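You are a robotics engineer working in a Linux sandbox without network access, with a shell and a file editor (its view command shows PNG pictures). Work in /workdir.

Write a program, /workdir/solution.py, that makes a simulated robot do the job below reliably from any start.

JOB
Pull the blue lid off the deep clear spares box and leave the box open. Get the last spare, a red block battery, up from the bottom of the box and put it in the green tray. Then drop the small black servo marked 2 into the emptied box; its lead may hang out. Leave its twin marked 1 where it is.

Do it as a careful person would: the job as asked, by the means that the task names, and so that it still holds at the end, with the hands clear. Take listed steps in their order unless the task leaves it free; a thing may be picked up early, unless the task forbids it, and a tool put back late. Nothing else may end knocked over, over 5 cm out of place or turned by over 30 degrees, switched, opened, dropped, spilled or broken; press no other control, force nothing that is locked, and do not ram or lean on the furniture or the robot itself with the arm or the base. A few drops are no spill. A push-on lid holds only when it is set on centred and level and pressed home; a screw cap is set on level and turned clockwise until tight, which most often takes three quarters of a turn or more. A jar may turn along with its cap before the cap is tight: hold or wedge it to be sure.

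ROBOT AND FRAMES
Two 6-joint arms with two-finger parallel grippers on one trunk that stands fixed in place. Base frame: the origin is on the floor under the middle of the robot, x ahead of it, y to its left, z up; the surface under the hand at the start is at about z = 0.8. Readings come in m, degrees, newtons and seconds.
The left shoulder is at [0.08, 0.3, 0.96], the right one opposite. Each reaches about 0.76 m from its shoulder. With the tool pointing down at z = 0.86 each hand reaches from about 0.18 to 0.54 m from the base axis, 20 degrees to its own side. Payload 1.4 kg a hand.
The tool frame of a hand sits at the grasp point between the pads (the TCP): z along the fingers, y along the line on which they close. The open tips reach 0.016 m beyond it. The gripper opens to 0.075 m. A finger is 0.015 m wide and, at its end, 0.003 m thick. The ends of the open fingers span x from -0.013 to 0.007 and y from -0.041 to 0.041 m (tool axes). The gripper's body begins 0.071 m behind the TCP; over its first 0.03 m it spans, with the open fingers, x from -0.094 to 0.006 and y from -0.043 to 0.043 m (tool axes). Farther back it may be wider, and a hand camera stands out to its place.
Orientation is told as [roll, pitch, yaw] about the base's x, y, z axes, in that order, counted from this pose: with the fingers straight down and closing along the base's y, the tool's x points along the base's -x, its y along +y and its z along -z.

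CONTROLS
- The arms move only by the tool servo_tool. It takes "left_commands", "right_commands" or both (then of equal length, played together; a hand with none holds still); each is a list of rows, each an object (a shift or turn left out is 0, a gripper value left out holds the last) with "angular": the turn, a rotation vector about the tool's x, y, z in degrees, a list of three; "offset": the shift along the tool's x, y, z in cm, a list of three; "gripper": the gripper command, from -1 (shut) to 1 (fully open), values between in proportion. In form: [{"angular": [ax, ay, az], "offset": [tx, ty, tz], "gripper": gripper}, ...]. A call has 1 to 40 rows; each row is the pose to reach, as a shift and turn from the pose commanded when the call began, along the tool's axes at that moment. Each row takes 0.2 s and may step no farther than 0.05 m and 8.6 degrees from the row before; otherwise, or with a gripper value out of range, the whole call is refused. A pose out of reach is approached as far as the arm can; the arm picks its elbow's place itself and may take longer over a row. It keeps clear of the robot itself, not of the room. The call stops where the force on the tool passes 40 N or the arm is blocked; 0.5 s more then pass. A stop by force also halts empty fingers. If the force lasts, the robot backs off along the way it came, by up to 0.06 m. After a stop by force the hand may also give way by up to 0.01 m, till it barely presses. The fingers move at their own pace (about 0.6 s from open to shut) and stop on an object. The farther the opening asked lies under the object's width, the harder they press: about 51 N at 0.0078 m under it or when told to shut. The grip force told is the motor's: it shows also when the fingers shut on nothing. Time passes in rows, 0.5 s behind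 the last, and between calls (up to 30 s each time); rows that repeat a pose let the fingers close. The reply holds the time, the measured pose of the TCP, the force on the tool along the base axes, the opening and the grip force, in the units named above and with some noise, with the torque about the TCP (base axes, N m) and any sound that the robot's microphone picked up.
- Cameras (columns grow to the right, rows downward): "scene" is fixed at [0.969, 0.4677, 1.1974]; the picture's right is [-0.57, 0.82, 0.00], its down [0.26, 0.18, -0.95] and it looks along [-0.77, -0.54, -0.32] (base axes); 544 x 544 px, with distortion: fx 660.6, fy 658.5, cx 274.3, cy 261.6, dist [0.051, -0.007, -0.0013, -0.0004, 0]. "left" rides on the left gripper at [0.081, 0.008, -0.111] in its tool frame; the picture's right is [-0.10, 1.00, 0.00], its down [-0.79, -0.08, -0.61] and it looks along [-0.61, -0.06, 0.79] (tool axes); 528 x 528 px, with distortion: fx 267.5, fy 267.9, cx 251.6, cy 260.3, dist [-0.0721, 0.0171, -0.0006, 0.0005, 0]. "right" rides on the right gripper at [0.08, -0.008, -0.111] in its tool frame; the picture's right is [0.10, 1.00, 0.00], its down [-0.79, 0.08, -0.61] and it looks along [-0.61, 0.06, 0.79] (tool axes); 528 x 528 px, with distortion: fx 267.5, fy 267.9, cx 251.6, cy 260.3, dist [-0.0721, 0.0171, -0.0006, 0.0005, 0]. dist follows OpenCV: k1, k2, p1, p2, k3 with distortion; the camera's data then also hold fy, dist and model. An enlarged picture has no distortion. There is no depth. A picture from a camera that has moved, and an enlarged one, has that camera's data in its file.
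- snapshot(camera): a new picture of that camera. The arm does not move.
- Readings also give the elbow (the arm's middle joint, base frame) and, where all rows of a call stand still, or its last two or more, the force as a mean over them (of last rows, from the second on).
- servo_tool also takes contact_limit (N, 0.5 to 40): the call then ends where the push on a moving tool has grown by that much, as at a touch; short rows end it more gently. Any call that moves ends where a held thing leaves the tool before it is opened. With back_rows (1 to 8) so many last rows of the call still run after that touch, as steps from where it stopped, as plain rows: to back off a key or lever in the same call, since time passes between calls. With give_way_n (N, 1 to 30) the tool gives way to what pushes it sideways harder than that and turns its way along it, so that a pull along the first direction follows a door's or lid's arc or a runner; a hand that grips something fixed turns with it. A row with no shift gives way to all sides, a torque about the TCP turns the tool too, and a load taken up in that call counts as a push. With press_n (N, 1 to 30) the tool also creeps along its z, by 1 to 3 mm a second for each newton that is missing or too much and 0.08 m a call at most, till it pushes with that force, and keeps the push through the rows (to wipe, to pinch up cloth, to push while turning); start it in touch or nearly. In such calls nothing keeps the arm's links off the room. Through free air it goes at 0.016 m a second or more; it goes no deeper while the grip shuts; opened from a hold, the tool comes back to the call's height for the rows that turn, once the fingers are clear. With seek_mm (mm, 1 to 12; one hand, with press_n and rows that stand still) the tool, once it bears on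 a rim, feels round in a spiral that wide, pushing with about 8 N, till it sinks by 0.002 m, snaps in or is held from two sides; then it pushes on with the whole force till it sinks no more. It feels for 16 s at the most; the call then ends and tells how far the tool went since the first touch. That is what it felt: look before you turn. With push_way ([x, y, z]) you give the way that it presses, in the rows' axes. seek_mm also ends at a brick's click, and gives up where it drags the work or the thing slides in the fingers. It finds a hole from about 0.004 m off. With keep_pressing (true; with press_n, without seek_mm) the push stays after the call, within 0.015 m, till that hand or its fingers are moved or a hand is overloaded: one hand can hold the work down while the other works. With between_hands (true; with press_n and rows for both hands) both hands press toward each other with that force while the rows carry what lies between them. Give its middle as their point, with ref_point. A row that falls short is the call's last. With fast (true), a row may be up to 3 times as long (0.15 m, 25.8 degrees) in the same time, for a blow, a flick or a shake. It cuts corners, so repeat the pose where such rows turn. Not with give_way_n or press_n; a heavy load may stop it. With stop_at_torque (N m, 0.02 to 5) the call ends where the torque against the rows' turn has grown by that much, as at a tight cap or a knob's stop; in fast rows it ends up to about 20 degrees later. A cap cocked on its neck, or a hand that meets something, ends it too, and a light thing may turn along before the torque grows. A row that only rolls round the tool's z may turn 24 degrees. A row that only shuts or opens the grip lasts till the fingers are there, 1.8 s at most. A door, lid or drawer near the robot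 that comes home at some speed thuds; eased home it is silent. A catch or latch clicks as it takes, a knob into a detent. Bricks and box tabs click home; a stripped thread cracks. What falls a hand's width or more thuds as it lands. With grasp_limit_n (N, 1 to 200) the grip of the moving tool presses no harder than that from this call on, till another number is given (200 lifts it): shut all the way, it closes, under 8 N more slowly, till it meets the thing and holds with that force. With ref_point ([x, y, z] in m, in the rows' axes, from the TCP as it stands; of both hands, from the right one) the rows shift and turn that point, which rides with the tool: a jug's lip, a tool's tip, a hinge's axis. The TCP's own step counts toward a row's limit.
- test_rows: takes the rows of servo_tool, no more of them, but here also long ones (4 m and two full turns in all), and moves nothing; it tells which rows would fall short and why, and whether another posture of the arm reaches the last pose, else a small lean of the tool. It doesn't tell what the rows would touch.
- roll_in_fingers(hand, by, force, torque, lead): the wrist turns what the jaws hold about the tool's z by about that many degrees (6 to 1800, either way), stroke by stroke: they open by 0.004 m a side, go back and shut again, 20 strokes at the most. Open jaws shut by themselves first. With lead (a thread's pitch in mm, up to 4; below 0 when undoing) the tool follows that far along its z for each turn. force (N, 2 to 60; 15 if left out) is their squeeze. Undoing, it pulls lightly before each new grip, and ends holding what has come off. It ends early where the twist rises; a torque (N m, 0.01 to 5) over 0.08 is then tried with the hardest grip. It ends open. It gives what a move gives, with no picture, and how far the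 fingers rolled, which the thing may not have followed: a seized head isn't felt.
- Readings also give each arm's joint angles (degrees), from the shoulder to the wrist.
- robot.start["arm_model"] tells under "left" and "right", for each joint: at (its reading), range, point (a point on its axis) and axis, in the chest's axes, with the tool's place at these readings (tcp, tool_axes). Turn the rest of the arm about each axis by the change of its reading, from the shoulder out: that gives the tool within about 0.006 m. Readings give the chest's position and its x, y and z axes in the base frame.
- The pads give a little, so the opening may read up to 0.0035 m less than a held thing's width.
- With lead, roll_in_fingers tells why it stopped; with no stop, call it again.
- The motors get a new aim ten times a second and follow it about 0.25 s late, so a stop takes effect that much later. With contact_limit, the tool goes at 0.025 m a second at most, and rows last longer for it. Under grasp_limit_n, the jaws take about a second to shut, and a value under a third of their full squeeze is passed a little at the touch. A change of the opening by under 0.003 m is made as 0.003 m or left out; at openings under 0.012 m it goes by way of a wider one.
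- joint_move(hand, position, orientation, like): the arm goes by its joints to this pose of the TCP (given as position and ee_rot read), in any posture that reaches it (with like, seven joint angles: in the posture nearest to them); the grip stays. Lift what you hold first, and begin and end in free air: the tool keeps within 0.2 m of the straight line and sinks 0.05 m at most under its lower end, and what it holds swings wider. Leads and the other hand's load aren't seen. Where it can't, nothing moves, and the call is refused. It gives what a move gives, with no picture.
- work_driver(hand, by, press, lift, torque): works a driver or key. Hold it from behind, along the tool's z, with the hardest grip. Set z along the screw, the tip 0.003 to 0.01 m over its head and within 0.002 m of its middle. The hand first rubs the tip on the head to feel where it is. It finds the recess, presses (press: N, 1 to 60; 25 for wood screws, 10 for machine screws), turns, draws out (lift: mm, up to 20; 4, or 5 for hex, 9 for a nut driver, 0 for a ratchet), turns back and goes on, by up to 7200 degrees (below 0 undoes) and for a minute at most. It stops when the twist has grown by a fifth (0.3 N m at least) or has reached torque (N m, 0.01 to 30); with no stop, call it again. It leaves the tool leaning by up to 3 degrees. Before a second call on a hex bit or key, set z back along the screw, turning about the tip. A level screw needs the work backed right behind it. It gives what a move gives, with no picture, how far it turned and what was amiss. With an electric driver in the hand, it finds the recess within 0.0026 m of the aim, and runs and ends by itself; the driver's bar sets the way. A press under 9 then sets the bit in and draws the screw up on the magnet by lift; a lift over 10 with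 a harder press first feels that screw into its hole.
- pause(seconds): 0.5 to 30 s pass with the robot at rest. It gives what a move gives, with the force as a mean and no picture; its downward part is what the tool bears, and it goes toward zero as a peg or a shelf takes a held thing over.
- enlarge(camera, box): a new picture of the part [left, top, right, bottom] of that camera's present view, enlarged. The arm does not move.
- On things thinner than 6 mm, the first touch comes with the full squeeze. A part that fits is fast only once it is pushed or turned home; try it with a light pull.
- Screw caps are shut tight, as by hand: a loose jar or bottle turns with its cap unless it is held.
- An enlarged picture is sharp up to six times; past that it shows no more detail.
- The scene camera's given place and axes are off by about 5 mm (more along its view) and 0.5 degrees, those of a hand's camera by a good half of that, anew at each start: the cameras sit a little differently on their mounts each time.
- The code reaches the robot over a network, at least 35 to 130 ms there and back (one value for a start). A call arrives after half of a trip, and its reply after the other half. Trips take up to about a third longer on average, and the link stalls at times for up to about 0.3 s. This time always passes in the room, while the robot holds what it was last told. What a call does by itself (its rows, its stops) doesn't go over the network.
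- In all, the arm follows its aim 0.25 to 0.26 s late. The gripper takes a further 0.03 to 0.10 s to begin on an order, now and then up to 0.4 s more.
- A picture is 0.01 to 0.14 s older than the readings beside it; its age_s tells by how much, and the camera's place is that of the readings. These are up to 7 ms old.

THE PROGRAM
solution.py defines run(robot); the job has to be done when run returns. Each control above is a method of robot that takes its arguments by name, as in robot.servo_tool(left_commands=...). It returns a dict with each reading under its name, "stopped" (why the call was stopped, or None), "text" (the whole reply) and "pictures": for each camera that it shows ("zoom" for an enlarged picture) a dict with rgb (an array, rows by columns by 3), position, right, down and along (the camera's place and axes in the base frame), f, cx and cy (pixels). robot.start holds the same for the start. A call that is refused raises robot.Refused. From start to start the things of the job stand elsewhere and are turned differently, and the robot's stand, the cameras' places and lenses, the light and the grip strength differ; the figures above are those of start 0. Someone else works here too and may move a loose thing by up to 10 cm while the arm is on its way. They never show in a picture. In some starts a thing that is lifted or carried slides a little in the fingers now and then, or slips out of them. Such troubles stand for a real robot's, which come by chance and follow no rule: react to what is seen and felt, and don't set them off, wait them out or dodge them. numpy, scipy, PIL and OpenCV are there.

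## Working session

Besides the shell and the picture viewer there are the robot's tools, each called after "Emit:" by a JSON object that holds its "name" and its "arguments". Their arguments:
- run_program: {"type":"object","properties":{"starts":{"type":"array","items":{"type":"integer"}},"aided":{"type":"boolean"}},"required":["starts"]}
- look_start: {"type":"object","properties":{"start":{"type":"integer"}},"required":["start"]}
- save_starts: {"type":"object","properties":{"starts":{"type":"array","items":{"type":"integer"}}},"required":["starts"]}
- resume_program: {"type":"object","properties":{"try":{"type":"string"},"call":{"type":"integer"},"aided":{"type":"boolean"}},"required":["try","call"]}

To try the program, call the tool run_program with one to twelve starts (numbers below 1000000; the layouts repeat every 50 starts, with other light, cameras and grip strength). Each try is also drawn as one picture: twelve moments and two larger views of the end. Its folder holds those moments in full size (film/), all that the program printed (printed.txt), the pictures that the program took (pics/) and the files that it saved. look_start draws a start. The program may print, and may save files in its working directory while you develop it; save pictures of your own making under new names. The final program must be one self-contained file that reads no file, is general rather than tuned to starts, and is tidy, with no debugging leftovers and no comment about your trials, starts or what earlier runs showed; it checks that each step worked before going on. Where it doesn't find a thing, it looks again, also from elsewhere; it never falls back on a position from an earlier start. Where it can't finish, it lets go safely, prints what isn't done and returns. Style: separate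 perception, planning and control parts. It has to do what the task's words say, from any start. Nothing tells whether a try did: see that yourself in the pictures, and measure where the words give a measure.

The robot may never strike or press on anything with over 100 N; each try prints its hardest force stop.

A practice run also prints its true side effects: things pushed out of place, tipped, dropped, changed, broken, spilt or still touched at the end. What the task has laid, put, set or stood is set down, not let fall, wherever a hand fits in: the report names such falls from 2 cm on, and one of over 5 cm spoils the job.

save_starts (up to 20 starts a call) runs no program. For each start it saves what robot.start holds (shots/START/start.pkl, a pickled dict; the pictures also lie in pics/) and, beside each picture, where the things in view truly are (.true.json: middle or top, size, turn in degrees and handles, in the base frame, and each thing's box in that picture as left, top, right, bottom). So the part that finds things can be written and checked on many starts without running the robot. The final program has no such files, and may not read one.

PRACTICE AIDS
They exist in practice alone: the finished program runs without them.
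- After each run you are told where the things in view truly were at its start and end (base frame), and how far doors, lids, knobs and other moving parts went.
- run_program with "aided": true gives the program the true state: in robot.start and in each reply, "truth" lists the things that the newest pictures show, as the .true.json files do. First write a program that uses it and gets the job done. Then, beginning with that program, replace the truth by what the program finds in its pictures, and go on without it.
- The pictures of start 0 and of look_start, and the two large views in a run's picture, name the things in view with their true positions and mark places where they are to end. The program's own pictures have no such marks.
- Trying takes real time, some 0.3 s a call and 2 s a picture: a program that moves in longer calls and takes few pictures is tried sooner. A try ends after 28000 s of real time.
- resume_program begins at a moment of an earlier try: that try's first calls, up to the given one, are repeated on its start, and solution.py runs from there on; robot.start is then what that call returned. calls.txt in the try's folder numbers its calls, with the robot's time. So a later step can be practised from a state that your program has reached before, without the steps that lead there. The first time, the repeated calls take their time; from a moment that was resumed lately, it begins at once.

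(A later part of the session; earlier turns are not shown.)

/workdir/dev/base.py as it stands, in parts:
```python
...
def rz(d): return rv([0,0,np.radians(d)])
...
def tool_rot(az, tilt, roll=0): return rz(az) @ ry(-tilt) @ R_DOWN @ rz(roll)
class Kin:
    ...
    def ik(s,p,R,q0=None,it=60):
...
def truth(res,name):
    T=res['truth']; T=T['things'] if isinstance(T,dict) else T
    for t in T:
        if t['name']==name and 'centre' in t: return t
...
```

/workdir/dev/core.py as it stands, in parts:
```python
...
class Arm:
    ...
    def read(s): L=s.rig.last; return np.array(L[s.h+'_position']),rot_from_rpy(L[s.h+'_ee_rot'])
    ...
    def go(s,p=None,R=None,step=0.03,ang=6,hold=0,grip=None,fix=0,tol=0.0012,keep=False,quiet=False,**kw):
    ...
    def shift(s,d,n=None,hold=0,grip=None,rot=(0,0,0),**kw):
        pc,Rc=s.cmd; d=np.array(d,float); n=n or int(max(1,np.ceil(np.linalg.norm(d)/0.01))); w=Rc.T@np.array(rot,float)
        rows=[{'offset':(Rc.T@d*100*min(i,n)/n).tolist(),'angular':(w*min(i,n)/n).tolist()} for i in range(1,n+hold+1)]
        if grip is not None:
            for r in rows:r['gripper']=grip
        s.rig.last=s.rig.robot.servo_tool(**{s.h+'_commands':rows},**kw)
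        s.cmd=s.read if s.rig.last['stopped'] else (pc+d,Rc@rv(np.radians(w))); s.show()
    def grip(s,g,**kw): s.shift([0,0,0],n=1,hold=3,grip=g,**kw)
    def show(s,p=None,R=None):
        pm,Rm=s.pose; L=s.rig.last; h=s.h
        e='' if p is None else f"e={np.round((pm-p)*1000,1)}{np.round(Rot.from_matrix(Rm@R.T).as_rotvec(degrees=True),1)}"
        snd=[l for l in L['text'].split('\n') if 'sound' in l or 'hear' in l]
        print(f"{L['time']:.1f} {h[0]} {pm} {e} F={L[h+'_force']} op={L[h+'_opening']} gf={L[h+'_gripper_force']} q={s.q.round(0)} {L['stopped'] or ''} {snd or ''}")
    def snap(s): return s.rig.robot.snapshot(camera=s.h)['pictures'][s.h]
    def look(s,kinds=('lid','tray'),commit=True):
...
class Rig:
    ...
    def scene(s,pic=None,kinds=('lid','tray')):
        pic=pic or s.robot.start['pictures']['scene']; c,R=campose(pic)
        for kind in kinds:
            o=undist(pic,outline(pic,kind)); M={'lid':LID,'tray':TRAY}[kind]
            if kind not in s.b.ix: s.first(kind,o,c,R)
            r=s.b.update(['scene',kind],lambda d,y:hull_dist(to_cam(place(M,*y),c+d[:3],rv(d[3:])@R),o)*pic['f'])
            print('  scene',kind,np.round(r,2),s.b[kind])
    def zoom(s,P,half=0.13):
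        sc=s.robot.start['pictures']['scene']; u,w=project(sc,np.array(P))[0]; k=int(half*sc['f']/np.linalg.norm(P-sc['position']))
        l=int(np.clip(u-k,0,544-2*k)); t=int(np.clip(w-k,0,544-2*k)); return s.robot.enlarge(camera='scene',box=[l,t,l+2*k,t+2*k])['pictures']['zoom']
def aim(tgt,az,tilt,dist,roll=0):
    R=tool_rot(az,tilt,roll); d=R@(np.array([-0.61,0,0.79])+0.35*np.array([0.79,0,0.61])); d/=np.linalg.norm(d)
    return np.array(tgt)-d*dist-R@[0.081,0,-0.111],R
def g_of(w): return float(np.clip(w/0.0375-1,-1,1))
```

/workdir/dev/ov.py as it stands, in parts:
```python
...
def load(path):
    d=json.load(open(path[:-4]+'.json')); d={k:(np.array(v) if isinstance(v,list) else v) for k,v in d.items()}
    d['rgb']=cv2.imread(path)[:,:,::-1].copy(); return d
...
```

```bash
cd /workdir; cat dev/sil.py; cat dev/core.py; cat dev/e5.py; cat dev/mont.py
```

```text
from scipy import ndimage
def Kmat(pic): return np.array([[pic['f'],0,pic['cx']],[0,pic.get('fy',pic['f']),pic['cy']],[0,0,1.0]])
def undist(pic,uv):
    d=pic.get('dist'); d=np.zeros(5) if d is None else np.array(d,float)
    return cv2.undistortPointsIter(np.array(uv,float).reshape(-1,1,2),Kmat(pic),d,None,None,(3,20,1e-8)).reshape(-1,2)
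def campose(pic):
    return np.array(pic['position'],float),Rot.from_matrix(np.array([pic['right'],pic['down'],pic['along']]).T).as_matrix()
def ring(a,b,r,z,n=8):
    t=np.linspace(0,np.pi/2,n); out=[]
    for k,(sx,sy) in enumerate([(1,1),(-1,1),(-1,-1),(1,-1)]):
        out.append(np.c_[sx*(a-r)+r*np.cos(t+k*np.pi/2),sy*(b-r)+r*np.sin(t+k*np.pi/2),np.full(n,z)])
    return np.vstack(out)
def lid_model(r=0.026,e=0.004,a=0.085,b=0.049,z0=0.051,z1=0.068):
    return np.vstack([ring(a,b,r,z0)]+[ring(a-e*(1-np.cos(t)),b-e*(1-np.cos(t)),r-e*(1-np.cos(t)),z1-e+e*np.sin(t)) for t in np.radians([0,30,60,90])])
def tray_model(r=0.008,i=0.002):
    return np.vstack([ring(.075,.05,r,0.0215),ring(.075-i,.05-i,r,0.0)])
def hull_dist(P2,obs):
    H=cv2.convexHull(P2.astype(np.float32),returnPoints=False).ravel(); A=P2[H]; E=np.roll(A,-1,0)-A
    N=np.c_[E[:,1],-E[:,0]]/np.maximum(np.linalg.norm(E,axis=1),1e-12)[:,None]
    if np.sum(N*(A-A.mean(0)))<0:N=-N
    return (obs@N.T-np.sum(A*N,1)).max(1)
def edge_points(pic,mask,score,blocked=None,step=3):
    cs,_=cv2.findContours(mask.astype(np.uint8),cv2.RETR_EXTERNAL,cv2.CHAIN_APPROX_NONE)
    c=max(cs,key=len)[:,0].astype(float); cs=ndimage.gaussian_filter1d(c,2.5,axis=0,mode='wrap')
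    t=np.roll(cs,-1,0)-np.roll(cs,1,0); n=np.c_[t[:,1],-t[:,0]]/np.maximum(np.linalg.norm(t,axis=1),1e-9)[:,None]
    if np.sum(n*(cs-cs.mean(0)))<0:n=-n
    cs,n=cs[::step],n[::step]; s=np.arange(-4,4.01,0.5)
    S=cs[:,None]+s[None,:,None]*n[:,None]; h,w=mask.shape
    prof=ndimage.map_coordinates(score,[S[...,1],S[...,0]],order=1,mode='nearest')
    g=np.maximum(-np.diff(prof,axis=1),0)**2; sm=(s[1:]+s[:-1])/2
    off=(g*sm).sum(1)/np.maximum(g.sum(1),1e-9); P=cs+n*off[:,None]
    out=cs+4*n
    ok=(out.min(1)>1)&(out[:,0]<w-2)&(out[:,1]<h-2)
    if blocked is not None:
        o=np.clip(out.round().astype(int),0,h-1); ok&=~blocked[o[:,1],o[:,0]]
    return P[ok]
def biggest(mask):
    n,l,st,_=cv2.connectedComponentsWithStats(mask.astype(np.uint8))
    if n<2: return None
    return l==1+np.argmax(st[1:,4])
def outline(pic,kind):
    rgb=pic['rgb']; hsv=cv2.cvtColor(cv2.GaussianBlur(rgb,(0,0),0.8),cv2.COLOR_RGB2HSV); f=rgb.astype(np.float32)
    if kind=='lid': m=(hsv[...,0]>100)&(hsv[...,0]<120)&(hsv[...,1]>70)&(hsv[...,2]>22); sc=f[...,2]-f[...,0]
    else: m=(hsv[...,0]>50)&(hsv[...,0]<88)&(hsv[...,1]>70)&(hsv[...,2]>15); sc=f[...,1]-f[...,0]
    m=biggest(cv2.morphologyEx(m.astype(np.uint8),cv2.MORPH_OPEN,np.ones((3,3))))
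    if m is None or m.sum()<1500: return None
    dark=(hsv[...,2]<70)&(hsv[...,1]<60)
    return edge_points(pic,m,sc,dark)
def place(M,x,y,yaw): return M@rz(yaw).T+[x,y,0.8]
def to_cam(P,c,R):
    Q=(P-c)@R; return Q[:,:2]/np.maximum(Q[:,2:],0.01)
def mount_nom(h):
    s=1 if h=='left' else -1
    along=np.array([-0.6091,-0.0596*s,0.7908]); right=np.array([-0.0975*s,0.9952,0]); along/=np.linalg.norm(along); right-=along*(right@along); right/=np.linalg.norm(right)
    return np.array([0.080,0.0077*s,-0.1118]),np.c_[right,np.cross(along,right),along]
def withpose(pic,c,R): return dict(pic,position=c,right=R[:,0],down=R[:,1],along=R[:,2])
def tip_edges(side,half):
    P=[[0.007,0.0075,-0.014],[0.007,0.0028,0.013],[0.007,0,0.013],[-0.0035,0,0.013],[-0.0345,0,-0.014]]
    P=np.array(P); P[:,1]=side*(P[:,1]+half); return P
def calib_mount(pic,h,half=0.0375):
    c,R=mount_nom(h); V=cv2.GaussianBlur(np.log(pic['rgb'].max(2).astype(np.float32)+15),(0,0),0.7)
    gx=cv2.Sobel(V,cv2.CV_32F,1,0)/8; gy=cv2.Sobel(V,cv2.CV_32F,0,1)/8; t=np.zeros(3)
    for span,step in((20,1.0),(2,0.2),(0.6,0.1)):
        pt=withpose(pic,c+t,R); want=[];scores=[]
        for side in(-1,1):
            U=project(pt,tip_edges(side,half)); pts=[];nrm=[]
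            for a,b in zip(U[:-1],U[1:]):
                L=np.linalg.norm(b-a); k=int(np.ceil(L/1.0)); n=np.array([b[1]-a[1],a[0]-b[0]])/L*(-side)
                pts.append(a+(b-a)*((np.arange(k)+.5)/k)[:,None]); nrm.append(np.tile(n*L/k,(k,1)))
            pts=np.vstack(pts);nrm=np.vstack(nrm); s=np.arange(-span,span+1e-6,step); D=np.stack(np.meshgrid(s,s),-1).reshape(-1,2)
            S=(pts[None]+D[:,None]).astype(np.float32)
            g=ndimage.map_coordinates(gx,[S[...,1],S[...,0]],order=1)*nrm[:,0]+ndimage.map_coordinates(gy,[S[...,1],S[...,0]],order=1)*nrm[:,1]
            sc=np.tanh(g/0.3).mean(1); i=sc.argmax(); scores.append(sc[i]); want.append(U[2]+D[i])
        tips=np.array([tip_edges(s,half)[2] for s in(-1,1)])
        r=least_squares(lambda x:(project(withpose(pic,c+x,R),tips)-want).ravel(),t,x_scale=.001); t=r.x
    return t,min(scores),np.abs(r.fun).max()
LID=lid_model(.03,.003); TRAY=tray_model()
class Belief:
    def __init__(s):
        s.x=np.zeros(0); s.P=np.zeros((0,0)); s.ix={}
    def set(s,name,mean,sd):
        n=len(mean)
        if name not in s.ix:
            s.ix[name]=np.arange(len(s.x),len(s.x)+n); s.x=np.r_[s.x,np.zeros(n)]; s.P=np.pad(s.P,(0,n))
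        i=s.ix[name]; s.x[i]=mean; s.P[i,:]=0; s.P[:,i]=0; s.P[np.ix_(i,i)]=np.diag(np.square(sd)) if np.ndim(sd)==1 else sd
    def __getitem__(s,n): return s.x[s.ix[n]].copy()
    def fade(s,name,keep,sd):
        i=s.ix[name]; s.x[i]*=keep; s.P[i,:]*=keep; s.P[:,i]*=keep; s.P[i,i]+=(1-keep**2)*np.square(sd)
    def update(s,names,fn,commit=True):
        i=np.concatenate([s.ix[n] for n in names]); cuts=np.cumsum([len(s.ix[n]) for n in names])[:-1]
        m=s.x[i]; S=s.P[np.ix_(i,i)]; L=np.linalg.cholesky(S+1e-14*np.eye(len(i))); u=np.zeros(len(i))
        f=lambda u:fn(*np.split(m+L@u,cuts))
        for scale in(30,8,3,1.2,0.8,0.8,0.8):
            r=f(u); J=np.array([(f(u+1e-3*e)-r)/1e-3 for e in np.eye(len(u))]).T
            w=1/(1+(r/scale)**2)*min(1,14/len(r))/0.4**2*(0.8/scale)
            H=J.T@(J*w[:,None])+np.eye(len(u)); u=u-np.linalg.solve(H,J.T@(w*r)+u)
        r=f(u); K=s.P[:,i]@np.linalg.inv(S+1e-14*np.eye(len(i)))
        if commit: s.x=s.x+K@(L@u); s.P=s.P+K@(L@np.linalg.inv(H)@L.T-S)@K.T
        return np.median(np.abs(r)),float(u@u)
SLACK=np.array([.25,.25,.25,.25,.25,.25])
class Arm:
    def __init__(s,rig,h):
        s.rig=rig; s.h=h; s.kin=Kin(rig.robot.start,h); s.cm,s.Rm=mount_nom(h); s.cm=s.cm+calib_mount(rig.robot.start['pictures'][h],h)[0]
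        C=np.diag(np.square([1.0,1.0,1.2,1.2,2.0,4.0])); v=np.array([0,3.0,-4,4,0,0]); C+=np.outer(v,v)
        rig.b.set(h,np.zeros(6),C); rig.b.set(h+'_e',np.zeros(6),SLACK); s.qlook=s.q; s.cmd=s.read; s.bias=np.zeros(6)
    @property
    def read(s): L=s.rig.last; return np.array(L[s.h+'_position']),rot_from_rpy(L[s.h+'_ee_rot'])
    @property
    def q(s):
        q=np.array(s.rig.last[s.h+'_joint angles'])[[0,1,3,4,5,6]]; p,R=s.read; pc,Rc,P,A=s.kin.fk(q,True)
        J=np.radians(np.cross(A,pc-P).T); return q+J.T@np.linalg.solve(J@J.T+4e-6*np.eye(3),p-pc)
    @property
    def off(s): return s.rig.b[s.h]+s.rig.b[s.h+'_e']
    @property
    def pose(s): return s.kin.fk(s.q+s.off)
    def cam(s,q): p,R=s.kin.fk(q); return p+R@s.cm,R@s.Rm
    def truepic(s,pic): return withpose(pic,*s.cam(s.q+s.off))
    def rows(s,p,R,step,ang,hold,grip,n=None):
        p0,R0=s.pose; w=Rot.from_matrix(R0.T@R).as_rotvec(); q=s.q+s.off
        n=n or int(max(1,np.ceil(np.linalg.norm(p-p0)/step),np.ceil(np.degrees(np.linalg.norm(w))/ang)))
        pc,Rc=s.cmd; b0=s.kin.ik(pc,Rc,s.q)[0]-s.q; rows=[]; 
        for i in range(1,n+1):
            q,e=s.kin.ik(p0+(p-p0)*i/n,R0@rv(w*i/n),q)
            pr,Rr=s.kin.fk(q-s.off+(b0+(s.bias-b0)*i/n))
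            rows.append({'offset':(Rc.T@(pr-pc)*100).tolist(),'angular':Rot.from_matrix(Rc.T@Rr).as_rotvec(degrees=True).tolist()})
            if grip is not None: rows[-1]['gripper']=grip
        if e>1e-3: print('  unreachable',e,q)
        return rows+[rows[-1]]*hold,(pr,Rr),q
    def go(s,p=None,R=None,step=0.03,ang=6,hold=0,grip=None,fix=0,tol=0.0012,keep=False,quiet=False,**kw):
        p=s.pose[0] if p is None else np.array(p,float); R=s.pose[1] if R is None else R
        if not keep: s.bias=np.zeros(6)
        for k in range(fix+1):
            rows,cmd,qg=s.rows(p,R,step,ang,hold,grip)
            s.rig.last=s.rig.robot.servo_tool(**{s.h+'_commands':rows},**kw)
            s.cmd=s.read if s.rig.last['stopped'] else cmd
            if not quiet: s.show(p,R)
            if s.rig.last['stopped'] or np.linalg.norm(s.pose[0]-p)<tol: break
            if k<fix: s.bias=np.clip(s.bias+0.8*(qg-s.off-s.q),-3,3)
        return s.rig.last
    def shift(s,d,n=None,hold=0,grip=None,rot=(0,0,0),**kw):
        pc,Rc=s.cmd; d=np.array(d,float); n=n or int(max(1,np.ceil(np.linalg.norm(d)/0.01))); w=Rc.T@np.array(rot,float)
        rows=[{'offset':(Rc.T@d*100*min(i,n)/n).tolist(),'angular':(w*min(i,n)/n).tolist()} for i in range(1,n+hold+1)]
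        if grip is not None:
            for r in rows:r['gripper']=grip
        s.rig.last=s.rig.robot.servo_tool(**{s.h+'_commands':rows},**kw)
        s.cmd=s.read if s.rig.last['stopped'] else (pc+d,Rc@rv(np.radians(w))); s.show()
    def grip(s,g,**kw): s.shift([0,0,0],n=1,hold=3,grip=g,**kw)
    def show(s,p=None,R=None):
        pm,Rm=s.pose; L=s.rig.last; h=s.h
        e='' if p is None else f"e={np.round((pm-p)*1000,1)}{np.round(Rot.from_matrix(Rm@R.T).as_rotvec(degrees=True),1)}"
        snd=[l for l in L['text'].split('\n') if 'sound' in l or 'hear' in l]
        print(f"{L['time']:.1f} {h[0]} {pm} {e} F={L[h+'_force']} op={L[h+'_opening']} gf={L[h+'_gripper_force']} q={s.q.round(0)} {L['stopped'] or ''} {snd or ''}")
    def snap(s): return s.rig.robot.snapshot(camera=s.h)['pictures'][s.h]
    def look(s,kinds=('lid','tray'),commit=True):
        s.rig.last=s.rig.robot.pause(seconds=0.5); pic=s.snap(); b=s.rig.b; q=s.q
        b.fade(s.h+'_e',np.exp(-np.linalg.norm(q-s.qlook)/60)*0.9,SLACK); s.qlook=q
        for kind in kinds:
            o=outline(pic,kind); M={'lid':LID,'tray':TRAY}[kind]
            if o is None or len(o)<25: continue
            o=undist(pic,o)
            if kind not in b.ix: s.rig.first(kind,o,*s.cam(q+s.off))
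            r=b.update([s.h,s.h+'_e',kind],lambda d,e,y:hull_dist(to_cam(place(M,*y),*s.cam(q+d+e)),o)*267,commit)
            print('  look',s.h,kind,len(o),np.round(r,2),b[kind],b[s.h].round(1),b[s.h+'_e'].round(2))
        return pic
class Rig:
    def __init__(s,robot):
        s.robot=robot; s.last=robot.start; s.b=Belief(); s.b.set('scene',np.zeros(6),np.array([.005]*3+[.008]*3))
        s.L=Arm(s,'left'); s.R=Arm(s,'right')
    def first(s,kind,o,c,R):
        d=np.c_[o,np.ones(len(o))]@R.T; z={'lid':.86,'tray':.812}[kind]; P=c+d*((z-c[2])/d[:,2])[:,None]
        (x,y),(w,h),a=cv2.minAreaRect(P[:,:2].astype(np.float32)); s.b.set(kind,[x,y,a if w>h else a+90],np.array([.05,.05,30]))
    def scene(s,pic=None,kinds=('lid','tray')):
        pic=pic or s.robot.start['pictures']['scene']; c,R=campose(pic)
        for kind in kinds:
            o=undist(pic,outline(pic,kind)); M={'lid':LID,'tray':TRAY}[kind]
            if kind not in s.b.ix: s.first(kind,o,c,R)
            r=s.b.update(['scene',kind],lambda d,y:hull_dist(to_cam(place(M,*y),c+d[:3],rv(d[3:])@R),o)*pic['f'])
            print('  scene',kind,np.round(r,2),s.b[kind])
    def zoom(s,P,half=0.13):
        sc=s.robot.start['pictures']['scene']; u,w=project(sc,np.array(P))[0]; k=int(half*sc['f']/np.linalg.norm(P-sc['position']))
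        l=int(np.clip(u-k,0,544-2*k)); t=int(np.clip(w-k,0,544-2*k)); return s.robot.enlarge(camera='scene',box=[l,t,l+2*k,t+2*k])['pictures']['zoom']
def aim(tgt,az,tilt,dist,roll=0):
    R=tool_rot(az,tilt,roll); d=R@(np.array([-0.61,0,0.79])+0.35*np.array([0.79,0,0.61])); d/=np.linalg.norm(d)
    return np.array(tgt)-d*dist-R@[0.081,0,-0.111],R
def g_of(w): return float(np.clip(w/0.0375-1,-1,1))
def run(robot):
    g=Rig(robot); g.scene(); A=g.R
    x,y,_=g.b['lid']
    A.go([0.36,-0.30,0.96],tool_rot(0,5)); A.go(*aim([x,y,.86],20,10,.25)); A.look()
    A.go(*aim([x,y-0.03,.86],80,0,.22)); A.look()
    x,y,yaw=g.b['lid']; yaw-=90; F=rz(yaw); C=np.array([x,y,0])
    print(yaw)
    # rim pinch from above on the near long side
    R=tool_rot(90+yaw,0); P=C+F@[-0.042,-0.02,0]
    A.go(P+[0,0,0.915],R,grip=g_of(0.04),fix=2); A.look()
    x,y,_=g.b['lid']; P=np.array([x,y,0])+F@[-0.042,-0.02,0]
    A.go(P+[0,0,0.89],R,fix=2,keep=True); A.snap()
    A.shift([0,0,-0.03],n=10,contact_limit=6); A.snap(); g.zoom(np.array([x,y,0.85]))
    A.grip(-1); A.snap()
    A.shift([0,0,0.04],n=10); A.snap(); g.zoom(np.array([x,y,0.85]))
    A.shift([0,0,-0.035],n=10); A.grip(0.3); A.shift([0,0,0.05])
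import sys,cv2,numpy as np,os
def mont(files,out,cols=3,size=544):
    ims=[]
    for f in files:
        im=cv2.imread(f); im=cv2.resize(im,(size,size),interpolation=cv2.INTER_AREA if im.shape[0]>size else cv2.INTER_CUBIC)
        cv2.putText(im,os.path.basename(f)[:-4],(5,18),0,0.55,(0,255,255),2); ims.append(im)
    while len(ims)%cols: ims.append(np.zeros_like(ims[0]))
    cv2.imwrite(out,np.vstack([np.hstack(ims[i:i+cols]) for i in range(0,len(ims),cols)]))
if __name__=='__main__': mont(sys.argv[3:],'/workdir/tmp/m.png',int(sys.argv[1]),int(sys.argv[2]))
```

```bash
cd /workdir; P=runs/009_start0/pics; python3 dev/mont.py 3 520 $P/017_right.png $P/019_right.png $P/020_zoom.png $P/023_right.png $P/025_right.png $P/026_zoom.png; cat runs/009_start0/printed.txt | tail -20
```

```text
1.4 r [ 0.3639 -0.3003  0.9578] e=[ 3.9 -0.3 -2.2][-0.2 -0.1 -0. ] F=[7.3, -0.9, 0.7] op=0.0749 gf=0.0 q=[ 0. 12. 96. 67. 90.  0.]  
3.0 r [ 0.3507 -0.1668  0.9855] e=[-0.8 -0.4  0.8][ 0.3 -0.3  0.1] F=[-4.2, -1.9, -1.5] op=0.0749 gf=0.1 q=[24. 10. 91. 68. 91.  4.]  
  look right lid 160 [0.08 7.1 ] [ 0.3788 -0.1577 90.4134] [-0.6 -3.7  4.  -2.5  1.   4.6] [-0.04 -0.06  0.02  0.05  0.01  0.02]
  look right tray 96 [0.21 1.28] [ 0.382   0.1144 52.8761] [-0.7 -3.8  4.1 -2.5  0.7  4.2] [-0.04 -0.06  0.02  0.05  0.01  0.02]
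7.2 r [ 0.3705 -0.1791  0.9587] e=[-1.6 -0.9  1. ][ 0.5 -0.4 -0.7] F=[-4.9, -3.1, -1.8] op=0.0749 gf=0.0 q=[ 28.  22.  84.  76.  89. -56.]  
  look right lid 180 [0.08 2.63] [ 0.3802 -0.157  90.7164] [-0.8 -3.2  3.6 -2.5  0.7  4. ] [-0.1   0.16  0.08 -0.06  0.04  0.02]
  look right tray 45 [0.24 2.72] [ 0.3832  0.116  52.7095] [-0.7 -3.   3.4 -2.2  0.7  4.4] [-0.07  0.2   0.06 -0.07  0.05  0.11]
0.48094272719980324
9.5 r [ 0.3382 -0.1766  0.913 ] e=[ 1.2  0.  -2. ][ 0.   0.4 -0.4] F=[5.2, 2.9, 1.3] op=0.0399 gf=0.2 q=[ 32.  16. 101.  64.  89. -64.]  
10.4 r [ 0.3366 -0.1768  0.9136] e=[-0.5 -0.2 -1.4][-0.3  0.3 -0.2] F=[4.3, 2.2, 0.3] op=0.0399 gf=0.0 q=[ 32.  16. 102.  64.  89. -64.]  
11.2 r [ 0.3373 -0.1771  0.9151] e=[ 0.3 -0.5  0.1][ 0.1 -0.1 -0.1] F=[6.4, 3.5, 0.8] op=0.0399 gf=0.1 q=[ 32.  16. 102.  64.  89. -64.]  
  look right lid 191 [0.1  0.81] [ 0.3787 -0.1554 90.4424] [-0.5 -3.1  3.5 -2.3  0.8  4.7] [-0.06  0.06  0.03 -0.02  0.11  0.08]
13.3 r [ 0.3378 -0.1751  0.8976] e=[1.  0.7 7.6][ 0.6 -1.3  0.2] F=[0.6, -0.6, 3.2] op=0.0399 gf=0.0 q=[ 32.  16. 106.  59.  89. -64.]  
14.2 r [ 0.3363 -0.1759  0.8903] e=[-0.5 -0.2  0.3][-0.   0.1  0. ] F=[-1.3, -1.1, -0.2] op=0.0399 gf=0.1 q=[ 32.  17. 105.  59.  89. -64.]  
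16.2 r [ 0.3362 -0.1762  0.8813]  F=[-2.1, -0.6, 0.2] op=0.0399 gf=0.0 q=[ 32.  18. 107.  57.  89. -64.] stopped in row 6 (right hand): the force on the tool changed by as much as was asked; the commanded pose now lies on the row's line, as far along as the tool got 
18.1 r [ 0.336  -0.1762  0.8816]  F=[-1.8, -1.2, 0.4] op=0.0106 gf=51.2 q=[ 32.  18. 107.  57.  89. -64.]  
20.9 r [ 0.3332 -0.1785  0.9118]  F=[0.2, 0.0, -3.3] op=0.0106 gf=50.6 q=[ 32.  17. 101.  66.  89. -64.]  
23.8 r [ 0.3347 -0.1768  0.8874]  F=[0.3, -0.3, -0.9] op=0.0106 gf=51.4 q=[ 32.  18. 106.  59.  89. -64.]  
25.4 r [ 0.3346 -0.1767  0.8875]  F=[-1.1, -0.8, 0.6] op=0.0486 gf=0.0 q=[ 32.  18. 106.  59.  89. -64.]  
27.1 r [ 0.3356 -0.1778  0.9289]  F=[-0.7, 0.3, -3.2] op=0.0486 gf=0.0 q=[ 32.  16.  98.  69.  89. -64.]  
```

View /workdir/tmp/m.png

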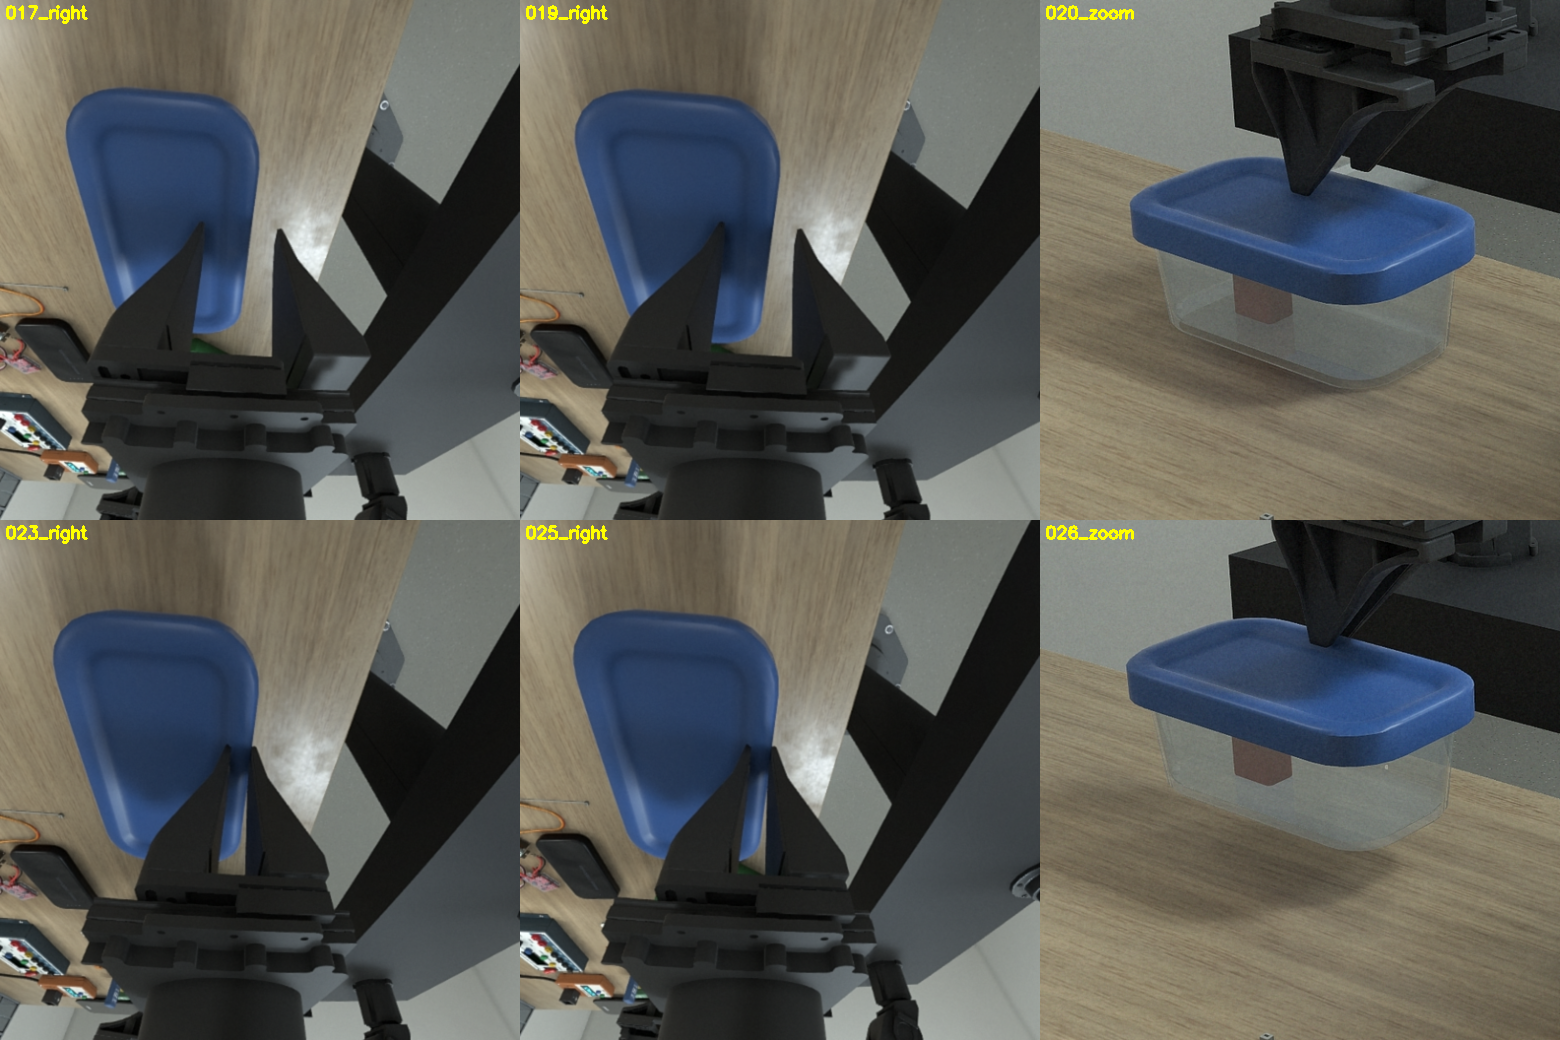

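```bash
cd /workdir; cat > dev/p20.py <<'EOF'
exec(open('/workdir/dev/base.py').read())
import collections
S=pickle.load(open('shots/0/start.pkl','rb'))
K={h:Kin(S,h) for h in('left','right')}
print(K['left'].rng, K['left'].at, K['left'].pt, K['left'].ax, K['left'].p0)
cnt=collections.Counter()
import glob
for i in range(50):
    T=json.load(open(glob.glob(f'shots/{i}/pics/*scene.true.json')[0] if glob.glob(f'shots/{i}/pics/*scene.true.json') else glob.glob(f'shots/{i}/*scene*.true.json')[0]))
    T=T['things'] if isinstance(T,dict) else T
    for t in T:
        if 'lid' in t['name'] and 'centre' in t: cnt[tuple(np.round(t['centre'][:2],2))]+=1
print(sorted(cnt.items()))
EOF
python3 dev/p20.py; ls shots/0 shots/0/pics; nproc
```

```text
[[-148.  173.]
 [ -88.  118.]
 [   2.  175.]
 [ -88.   88.]
 [   2.  178.]
 [-118.  118.]] [ 0.27 26.48 93.33 59.53 90.4  -0.31] [[0.0601 0.2999 0.9191]
 [0.0801 0.2998 0.96  ]
 [0.1978 0.2992 1.1963]
 [0.4402 0.2981 1.1266]
 [0.4806 0.2979 1.053 ]
 [0.4415 0.2984 1.0173]] [[ 0.      0.     -1.    ]
 [ 0.0047  1.      0.    ]
 [ 0.0047  1.      0.    ]
 [ 0.0047  1.      0.    ]
 [ 0.9999 -0.0047  0.0115]
 [-0.0115 -0.007   0.9999]] [0.399  0.2997 0.8858]
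[((np.float64(0.38), np.float64(-0.2)), 2), ((np.float64(0.38), np.float64(-0.15)), 9), ((np.float64(0.38), np.float64(-0.1)), 3), ((np.float64(0.43), np.float64(-0.2)), 7), ((np.float64(0.43), np.float64(-0.15)), 12), ((np.float64(0.43), np.float64(-0.1)), 5), ((np.float64(0.43), np.float64(-0.05)), 2), ((np.float64(0.48), np.float64(-0.15)), 6), ((np.float64(0.48), np.float64(-0.1)), 4)]
shots/0:
pics
start.pkl

shots/0/pics:
000_left.json
000_left.png
000_left.true.json
000_right.json
000_right.png
000_right.true.json
000_scene.json
000_scene.png
000_scene.true.json
2
```

```bash
cd /workdir; cat > dev/p21.py <<'EOF'
exec(open('/workdir/dev/base.py').read())
S=pickle.load(open('shots/0/start.pkl','rb'))
K={h:Kin(S,h) for h in('left','right')}
B=[(.38,-.2),(.38,-.15),(.38,-.1),(.43,-.2),(.43,-.15),(.43,-.1),(.43,-.05),(.48,-.15),(.48,-.1)]
def best(h,p,R):
    k=K[h]; out=None
    for q6 in(-80,0,80):
        q0=k.at.copy(); q0[5]=q6; q0[0]=np.degrees(np.arctan2(p[1]-k.pt[0][1],p[0]-.06))*1
        q0[0]*=-k.ax[0][2]*1 if False else 1
        q,e=k.ik(np.array(p),R,q0)
        if out is None or e<out[1]: out=(q,e)
    return f"{out[0].round(0)} e={out[1]*1000:.0f}"
for x,y in B:
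    print((x,y))
    for t in(30,40):
        print('  R holds right end',t,best('right',[x,y-.065,.82],tool_rot(-90,-t)),'| L holds left end',best('left',[x,y+.065,.82],tool_rot(90,-t)))
    for t in (30,45,55):
        print('  L pinch near side',t,best('left',[x-.044,y-.02,.875],tool_rot(-90,t)),'| R pinch near',best('right',[x-.044,y+.02,.875],tool_rot(90,t)))
EOF
python3 dev/p21.py
```

```text
(0.38, -0.2)
  R holds right end 30 [-15.  31. 115.  42.  61.  73.] e=0 | L holds left end [ 44.  45.  91.  21.  69. 118.] e=73
  R holds right end 40 [-18.  37. 112.  45.  52.  67.] e=0 | L holds left end [ 42.  45. 100.   6.  62. 118.] e=78
  L pinch near side 30 [ 60.  75.  16.  68.  75. -27.] e=37 | R pinch near [ 15.   6. 123.  42.  61. -73.] e=0
  L pinch near side 45 [ 58.  49.  67.  24.  68. -24.] e=0 | R pinch near [  7.   7. 127.  40.  45. -80.] e=0
  L pinch near side 55 [ 56.  44.  82.   4.  63. -21.] e=0 | R pinch near [  2.   9. 128.  40.  35. -87.] e=0
(0.38, -0.15)
  R holds right end 30 [ -6.  29. 119.  36.  60.  83.] e=0 | L holds left end [ 39.  39. 102.  19.  67. 118.] e=55
  R holds right end 40 [-10.  34. 118.  36.  51.  77.] e=0 | L holds left end [ 37.  40. 109.   4.  59. 118.] e=60
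  L pinch near side 30 [ 57.  50.  58.  46.  74. -29.] e=0 | R pinch near [ 24.   8. 121.  37.  63. -62.] e=0
  L pinch near side 45 [ 54.  39.  84.  18.  66. -27.] e=0 | R pinch near [ 17.   7. 128.  30.  47. -67.] e=0
  L pinch near side 55 [ 52.  36.  96.  -0.  60. -24.] e=0 | R pinch near [ 12.   7. 131.  25.  37. -70.] e=0
(0.38, -0.1)
  R holds right end 30 [  2.  27. 122.  30.  60.  93.] e=0 | L holds left end [ 34.  35. 110.  18.  65. 118.] e=34
  R holds right end 40 [ -1.  31. 122.  27.  50.  89.] e=0 | L holds left end [ 31.  36. 116.   5.  57. 118.] e=37
  L pinch near side 30 [ 54.  40.  77.  39.  73. -33.] e=0 | R pinch near [ 32.  12. 116.  34.  65. -54.] e=0
  L pinch near side 45 [ 50.  31.  97.  14.  63. -30.] e=0 | R pinch near [ 26.   9. 126.  22.  50. -56.] e=0
  L pinch near side 55 [ 48.  29. 107.  -3.  57. -27.] e=0 | R pinch near [ 22.   8. 132.  12.  40. -55.] e=0
(0.43, -0.2)
  R holds right end 30 [-13.  39. 101.  47.  61.  75.] e=0 | L holds left end [ 40.  53.  76.  30.  68. 118.] e=58
  R holds right end 40 [-16.  44.  98.  51.  52.  70.] e=0 | L holds left end [ 38.  52.  85.  15.  60. 118.] e=64
  L pinch near side 30 [ 56.  92.  16.  88.  74. -31.] e=263 | R pinch near [ 13.  16. 111.  46.  61. -75.] e=0
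  L pinch near side 45 [ 53.  58.  50.  34.  65. -28.] e=0 | R pinch near [  6.  17. 114.  43.  45. -82.] e=0
  L pinch near side 55 [ 51.  51.  69.  12.  59. -25.] e=0 | R pinch near [  2.  19. 115.  43.  35. -87.] e=0
(0.43, -0.15)
  R holds right end 30 [ -6.  37. 105.  41.  60.  84.] e=0 | L holds left end [ 35.  47.  87.  27.  66. 118.] e=41
  R holds right end 40 [ -9.  41. 104.  42.  51.  79.] e=0 | L holds left end [ 33.  47.  95.  14.  58. 118.] e=45
  L pinch near side 30 [ 53.  62.  36.  57.  72. -34.] e=0 | R pinch near [ 21.  18. 109.  42.  62. -66.] e=0
  L pinch near side 45 [ 50.  47.  70.  26.  63. -31.] e=0 | R pinch near [ 14.  17. 115.  35.  47. -70.] e=0
  L pinch near side 55 [ 48.  42.  84.   7.  57. -28.] e=0 | R pinch near [ 10.  17. 118.  30.  36. -72.] e=0
(0.43, -0.1)
  R holds right end 30 [  2.  35. 107.  36.  60.  92.] e=0 | L holds left end [ 30.  42.  96.  26.  64. 118.] e=20
  R holds right end 40 [ -1.  39. 108.  34.  50.  89.] e=0 | L holds left end [ 28.  43. 102.  14.  55. 118.] e=23
  L pinch near side 30 [ 49.  48.  62.  46.  71. -37.] e=0 | R pinch near [ 28.  21. 104.  39.  64. -58.] e=0
  L pinch near side 45 [ 46.  39.  84.  22.  60. -35.] e=0 | R pinch near [ 22.  18. 113.  28.  49. -60.] e=0
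  L pinch near side 55 [ 43.  35.  96.   4.  54. -31.] e=0 | R pinch near [ 19.  18. 119.  19.  39. -60.] e=0
(0.43, -0.05)
  R holds right end 30 [ 10.  35. 108.  31.  60. 101.] e=0 | L holds left end [ 24.  39. 102.  26.  63. 117.] e=0
  R holds right end 40 [  7.  38. 109.  27.  50.  99.] e=0 | L holds left end [ 21.  40. 106.  16.  53. 117.] e=0
  L pinch near side 30 [ 45.  39.  77.  41.  69. -41.] e=0 | R pinch near [ 35.  26.  98.  38.  66. -51.] e=0
  L pinch near side 45 [ 41.  32.  95.  20.  58. -39.] e=0 | R pinch near [ 29.  22. 109.  23.  52. -51.] e=0
  L pinch near side 55 [ 38.  29. 105.   4.  50. -36.] e=0 | R pinch near [ 26.  20. 117.  11.  43. -50.] e=0
(0.48, -0.15)
  R holds right end 30 [-5. 46. 89. 48. 60. 84.] e=0 | L holds left end [ 32.  56.  69.  37.  65. 118.] e=28
  R holds right end 40 [-8. 50. 88. 49. 50. 80.] e=0 | L holds left end [ 30.  55.  78.  24.  56. 118.] e=33
  L pinch near side 30 [ 49.  90.  16.  88.  71. -37.] e=230 | R pinch near [ 18.  28.  94.  48.  62. -69.] e=0
  L pinch near side 45 [ 46.  57.  51.  37.  60. -35.] e=0 | R pinch near [ 13.  27. 101.  41.  46. -73.] e=0
  L pinch near side 55 [ 44.  51.  68.  16.  54. -31.] e=0 | R pinch near [  9.  27. 104.  36.  36. -75.] e=0
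(0.48, -0.1)
  R holds right end 30 [ 2. 44. 91. 43. 60. 92.] e=0 | L holds left end [ 27.  51.  79.  35.  64. 118.] e=9
  R holds right end 40 [-1. 48. 91. 42. 50. 89.] e=0 | L holds left end [ 25.  51.  85.  24.  54. 118.] e=11
  L pinch near side 30 [ 45.  61.  37.  59.  69. -41.] e=0 | R pinch near [ 25.  31.  90.  46.  63. -62.] e=0
  L pinch near side 45 [ 42.  48.  68.  31.  58. -39.] e=0 | R pinch near [ 20.  28.  99.  35.  48. -63.] e=0
  L pinch near side 55 [ 39.  43.  81.  13.  51. -35.] e=0 | R pinch near [ 16.  27. 104.  26.  38. -63.] e=0
```

```bash
cd /workdir; cat > dev/e6.py <<'EOF'
def run(robot):
    g=Rig(robot); g.scene(); A=g.R; B=g.L
    x,y,_=g.b['lid']
    B.go([0.36,0.30,0.96],tool_rot(0,5),quiet=True); B.go(*aim([x,y,.86],-45,30,.30),quiet=True); B.look()
    B.go(*aim([x,y+.04,.86],-80,40,.25),quiet=True); B.look()
    A.go([0.36,-0.30,0.96],tool_rot(0,5),quiet=True); A.go(*aim([x,y-.08,.86],0,10,.25),quiet=True); A.look()
    x,y,yaw=g.b['lid']; yaw-=90; F=rz(yaw); C=np.array([x,y,0])
    R=tool_rot(-90+yaw,-33)
    A.go(C+F@[0,-0.11,0.93],R,quiet=True); A.look()
    A.go(C+F@[0,-0.10,0.84],R,fix=1); A.look()
    x,y,yaw=g.b['lid']; yaw-=90; F=rz(yaw); C=np.array([x,y,0]); R=tool_rot(-90+yaw,-33)
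    A.go(C+F@[0,-0.095,0.82],R,fix=2,keep=True); A.snap(); g.zoom(np.array([x,y,0.85]))
    A.go(C+F@[0,-0.080,0.82],R,fix=1,keep=True,step=.005)
    A.go(C+F@[0,-0.068,0.82],R,fix=1,keep=True,step=.004); A.look(); g.zoom(np.array([x,y,0.85]))
    A.grip(-1); A.look(); g.zoom(np.array([x,y,0.85]))
    x,y,yaw=g.b['lid']; yaw-=90; F=rz(yaw); C=np.array([x,y,0])
    R=tool_rot(-90+yaw,45); P=C+F@[-0.043,-0.015,0]
    B.go(P+F@[0,0.02,0.905],R,grip=g_of(0.03),fix=1); B.look()
    x,y,yaw=g.b['lid']; yaw-=90; F=rz(yaw); C=np.array([x,y,0]); P=C+F@[-0.043,-0.015,0]
    B.go(P+[0,0,0.89],R,fix=2,keep=True); B.snap(); A.snap()
    B.shift([0,0,-0.025],n=10,contact_limit=6); A.snap(); g.zoom(np.array([x,y,0.85]))
    B.grip(-1); A.snap()
    for i in range(5):
        B.shift([0,0,0.008],n=3); A.show(); print(truth(g.last,[t['name'] for t in g.last['truth'] if 'lid' in t['name']][0])['centre']); g.zoom(np.array([x,y,0.85]))
EOF
cat dev/base.py dev/sil.py dev/core.py dev/e6.py > solution.py
```

```text
(no output)
```

Emit:
{"name": "run_program", "arguments": {"starts": [0], "aided": true}}

```text
start 0: the program ran to its end; ended at 52 s after 58 calls; force stops 0; side effects: tub was pushed out of place; tub/cap is still touched; picture: runs/010_start0/film.png
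truly, at the start (base frame, m): spares box middle [0.38, -0.15, 0.83], turned -90.0 degrees; block battery middle [0.38, -0.18, 0.828], turned -90.0 degrees; passed parts tray top [0.386, 0.12, 0.803], turned 52.0 degrees; number two micro servo middle [0.635, 0.048, 0.806], turned -39.0 degrees; lid middle [0.38, -0.15, 0.859], turned -90.0 degrees; brass standoff middle [0.547, 0.333, 0.802], turned -50.0 degrees; wire offcut middle [0.55, -0.361, 0.801], turned -80.0 degrees; passed parts tray middle [0.386, 0.12, 0.811], turned 52.0 degrees; small nylon gear middle [0.58, 0.27, 0.804], turned -90.0 degrees; wire offcut middle [0.585, -0.381, 0.801], turned -30.0 degrees; splitter board middle [0.565, -0.175, 0.804], turned -102.0 degrees; splitter board middle [0.64, -0.25, 0.804], turned -82.0 degrees; power bank middle [0.561, 0.087, 0.807], turned -84.0 degrees; big speed controller middle [0.635, 0.129, 0.805], turned -63.0 degrees; motor wire middle [0.621, 0.089, 0.803]; capacitor wire middle [0.636, 0.106, 0.803]
truly, at the end (base frame, m): spares box middle [0.375, -0.119, 0.847], turned -90.0 degrees; block battery middle [0.374, -0.156, 0.843], turned -89.0 degrees; passed parts tray top [0.386, 0.12, 0.803], turned 52.0 degrees; number two micro servo middle [0.635, 0.048, 0.806], turned -39.0 degrees; lid middle [0.376, -0.121, 0.876], turned -90.0 degrees; splitter board middle [0.565, -0.175, 0.804], turned -102.0 degrees; wire offcut middle [0.55, -0.361, 0.801], turned -80.0 degrees; cable tie middle [0.566, -0.035, 0.802], turned 91.0 degrees; wire offcut middle [0.585, -0.381, 0.801], turned -30.0 degrees; passed parts tray middle [0.386, 0.12, 0.811], turned 52.0 degrees; servo lead middle [0.617, -0.013, 0.803]; power bank middle [0.561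, 0.087, 0.807], turned -84.0 degrees; solder reel middle [0.717, -0.339, 0.812], turned -100.0 degrees; soldering iron middle [0.673, -0.48, 0.84], turned -90.0 degrees; servo lead middle [0.684, 0.008, 0.804]; number two servo plug middle [0.704, -0.014, 0.801], turned -28.0 degrees
truly, parts that move: number two servo shaft turns from -90 (shut) to 90 (open) degrees: 20 at the start, 20 to 20 on the way, 20 at the end
right lid 209 [ 2.26 15.09] [ 0.3831 -0.1505 90.3609] [-0.8 -0.8  0.5 -1.4  0.4  4.3] [-0.09  0.18 -0.28 -0.28  0.22 -0.11]
36.0 l [ 0.3422 -0.1439  0.9078] e=[2.1 1.9 2.8][ 0.3 -0.5  0.3] F=[-5.1, 7.8, -1.4] op=0.0296 gf=0.1 q=[ 53.  29.  90.  16.  63. -28.]  
36.8 l [ 0.3423 -0.147   0.9094] e=[ 2.3 -1.2  4.4][-0.6 -0.5  0.1] F=[-1.0, 3.2, 0.4] op=0.0296 gf=0.1 q=[ 53.  29.  90.  15.  63. -28.]  
  look left lid 147 [ 0.74 41.31] [ 0.3855 -0.1516 89.742 ] [-1.8  4.9 -5.4  6.7  1.1 -1.7] [ 0.23  0.35 -0.33 -0.56 -0.33  0.08]
39.0 l [ 0.3393 -0.1646  0.8881] e=[-3.1  1.8 -1.9][-0.2  0.8 -0.5] F=[-2.8, 5.4, -0.5] op=0.0296 gf=0.0 q=[ 55.  33.  88.  15.  63. -26.]  
39.8 l [ 0.3434 -0.1674  0.8916] e=[ 1.  -1.   1.6][-0.4 -0.  -0.1] F=[-3.5, 4.4, 0.5] op=0.0296 gf=0.1 q=[ 55.  33.  87.  15.  64. -26.]  
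40.7 l [ 0.3439 -0.1677  0.8923] e=[ 1.5 -1.2  2.3][-0.1 -0.4  0.1] F=[-0.4, 3.0, 0.5] op=0.0296 gf=0.0 q=[ 55.  33.  87.  15.  65. -26.]  
43.5 l [ 0.3445 -0.1687  0.8805]  F=[0.3, -0.1, 0.8] op=0.0296 gf=0.0 q=[ 55.  34.  88.  13.  65. -26.] stopped in row 10 (left hand): the force on the tool changed by as much as was asked; the commanded pose now lies on the row's line, as far along as the tool got 
45.4 l [ 0.3439 -0.1688  0.8803]  F=[0.9, -0.3, 0.6] op=0.0106 gf=51.2 q=[ 55.  34.  88.  13.  65. -26.]  
46.8 l [ 0.3426 -0.1675  0.8812]  F=[-1.5, 2.5, -2.5] op=0.0106 gf=50.8 q=[ 55.  34.  88.  14.  65. -26.]  
46.8 r [ 0.3853 -0.2184  0.8186]  F=[0.2, 0.4, -0.5] op=0.0 gf=35.1 q=[ -7.  32. 117.  39.  57.  76.]  
[0.38, -0.126, 0.86]
48.2 l [ 0.3406 -0.1644  0.8833]  F=[-0.8, 1.7, -3.1] op=0.0106 gf=51.5 q=[ 55.  34.  87.  16.  65. -26.]  
48.2 r [ 0.3853 -0.2184  0.8186]  F=[0.1, -0.3, 0.0] op=0.0 gf=34.8 q=[ -7.  32. 117.  39.  57.  76.]  
[0.377, -0.122, 0.862]
49.6 l [ 0.3389 -0.1621  0.8852]  F=[-0.3, 1.1, -4.7] op=0.0106 gf=51.3 q=[ 55.  34.  86.  18.  65. -26.]  
49.6 r [ 0.3853 -0.2184  0.8186]  F=[-0.8, 0.4, -0.3] op=0.0 gf=35.1 q=[ -7.  32. 117.  39.  57.  76.]  
[0.375, -0.119, 0.864]
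50.9 l [ 0.3393 -0.1629  0.8915]  F=[0.7, -0.8, -4.0] op=0.0106 gf=51.4 q=[ 55.  34.  84.  20.  65. -26.]  
50.9 r [ 0.3853 -0.2184  0.8186]  F=[0.5, 0.2, 0.0] op=0.0 gf=34.9 q=[ -7.  32. 117.  39.  57.  76.]  
[0.376, -0.12, 0.869]
52.3 l [ 0.3398 -0.1631  0.8977]  F=[0.2, -0.7, -4.2] op=0.0106 gf=51.1 q=[ 55.  34.  83.  21.  65. -26.]  
52.3 r [ 0.3853 -0.2184  0.8186]  F=[-0.4, 0.8, -0.3] op=0.0 gf=34.9 q=[ -7.  32. 117.  39.  57.  76.]  
[0.376, -0.121, 0.875]
```

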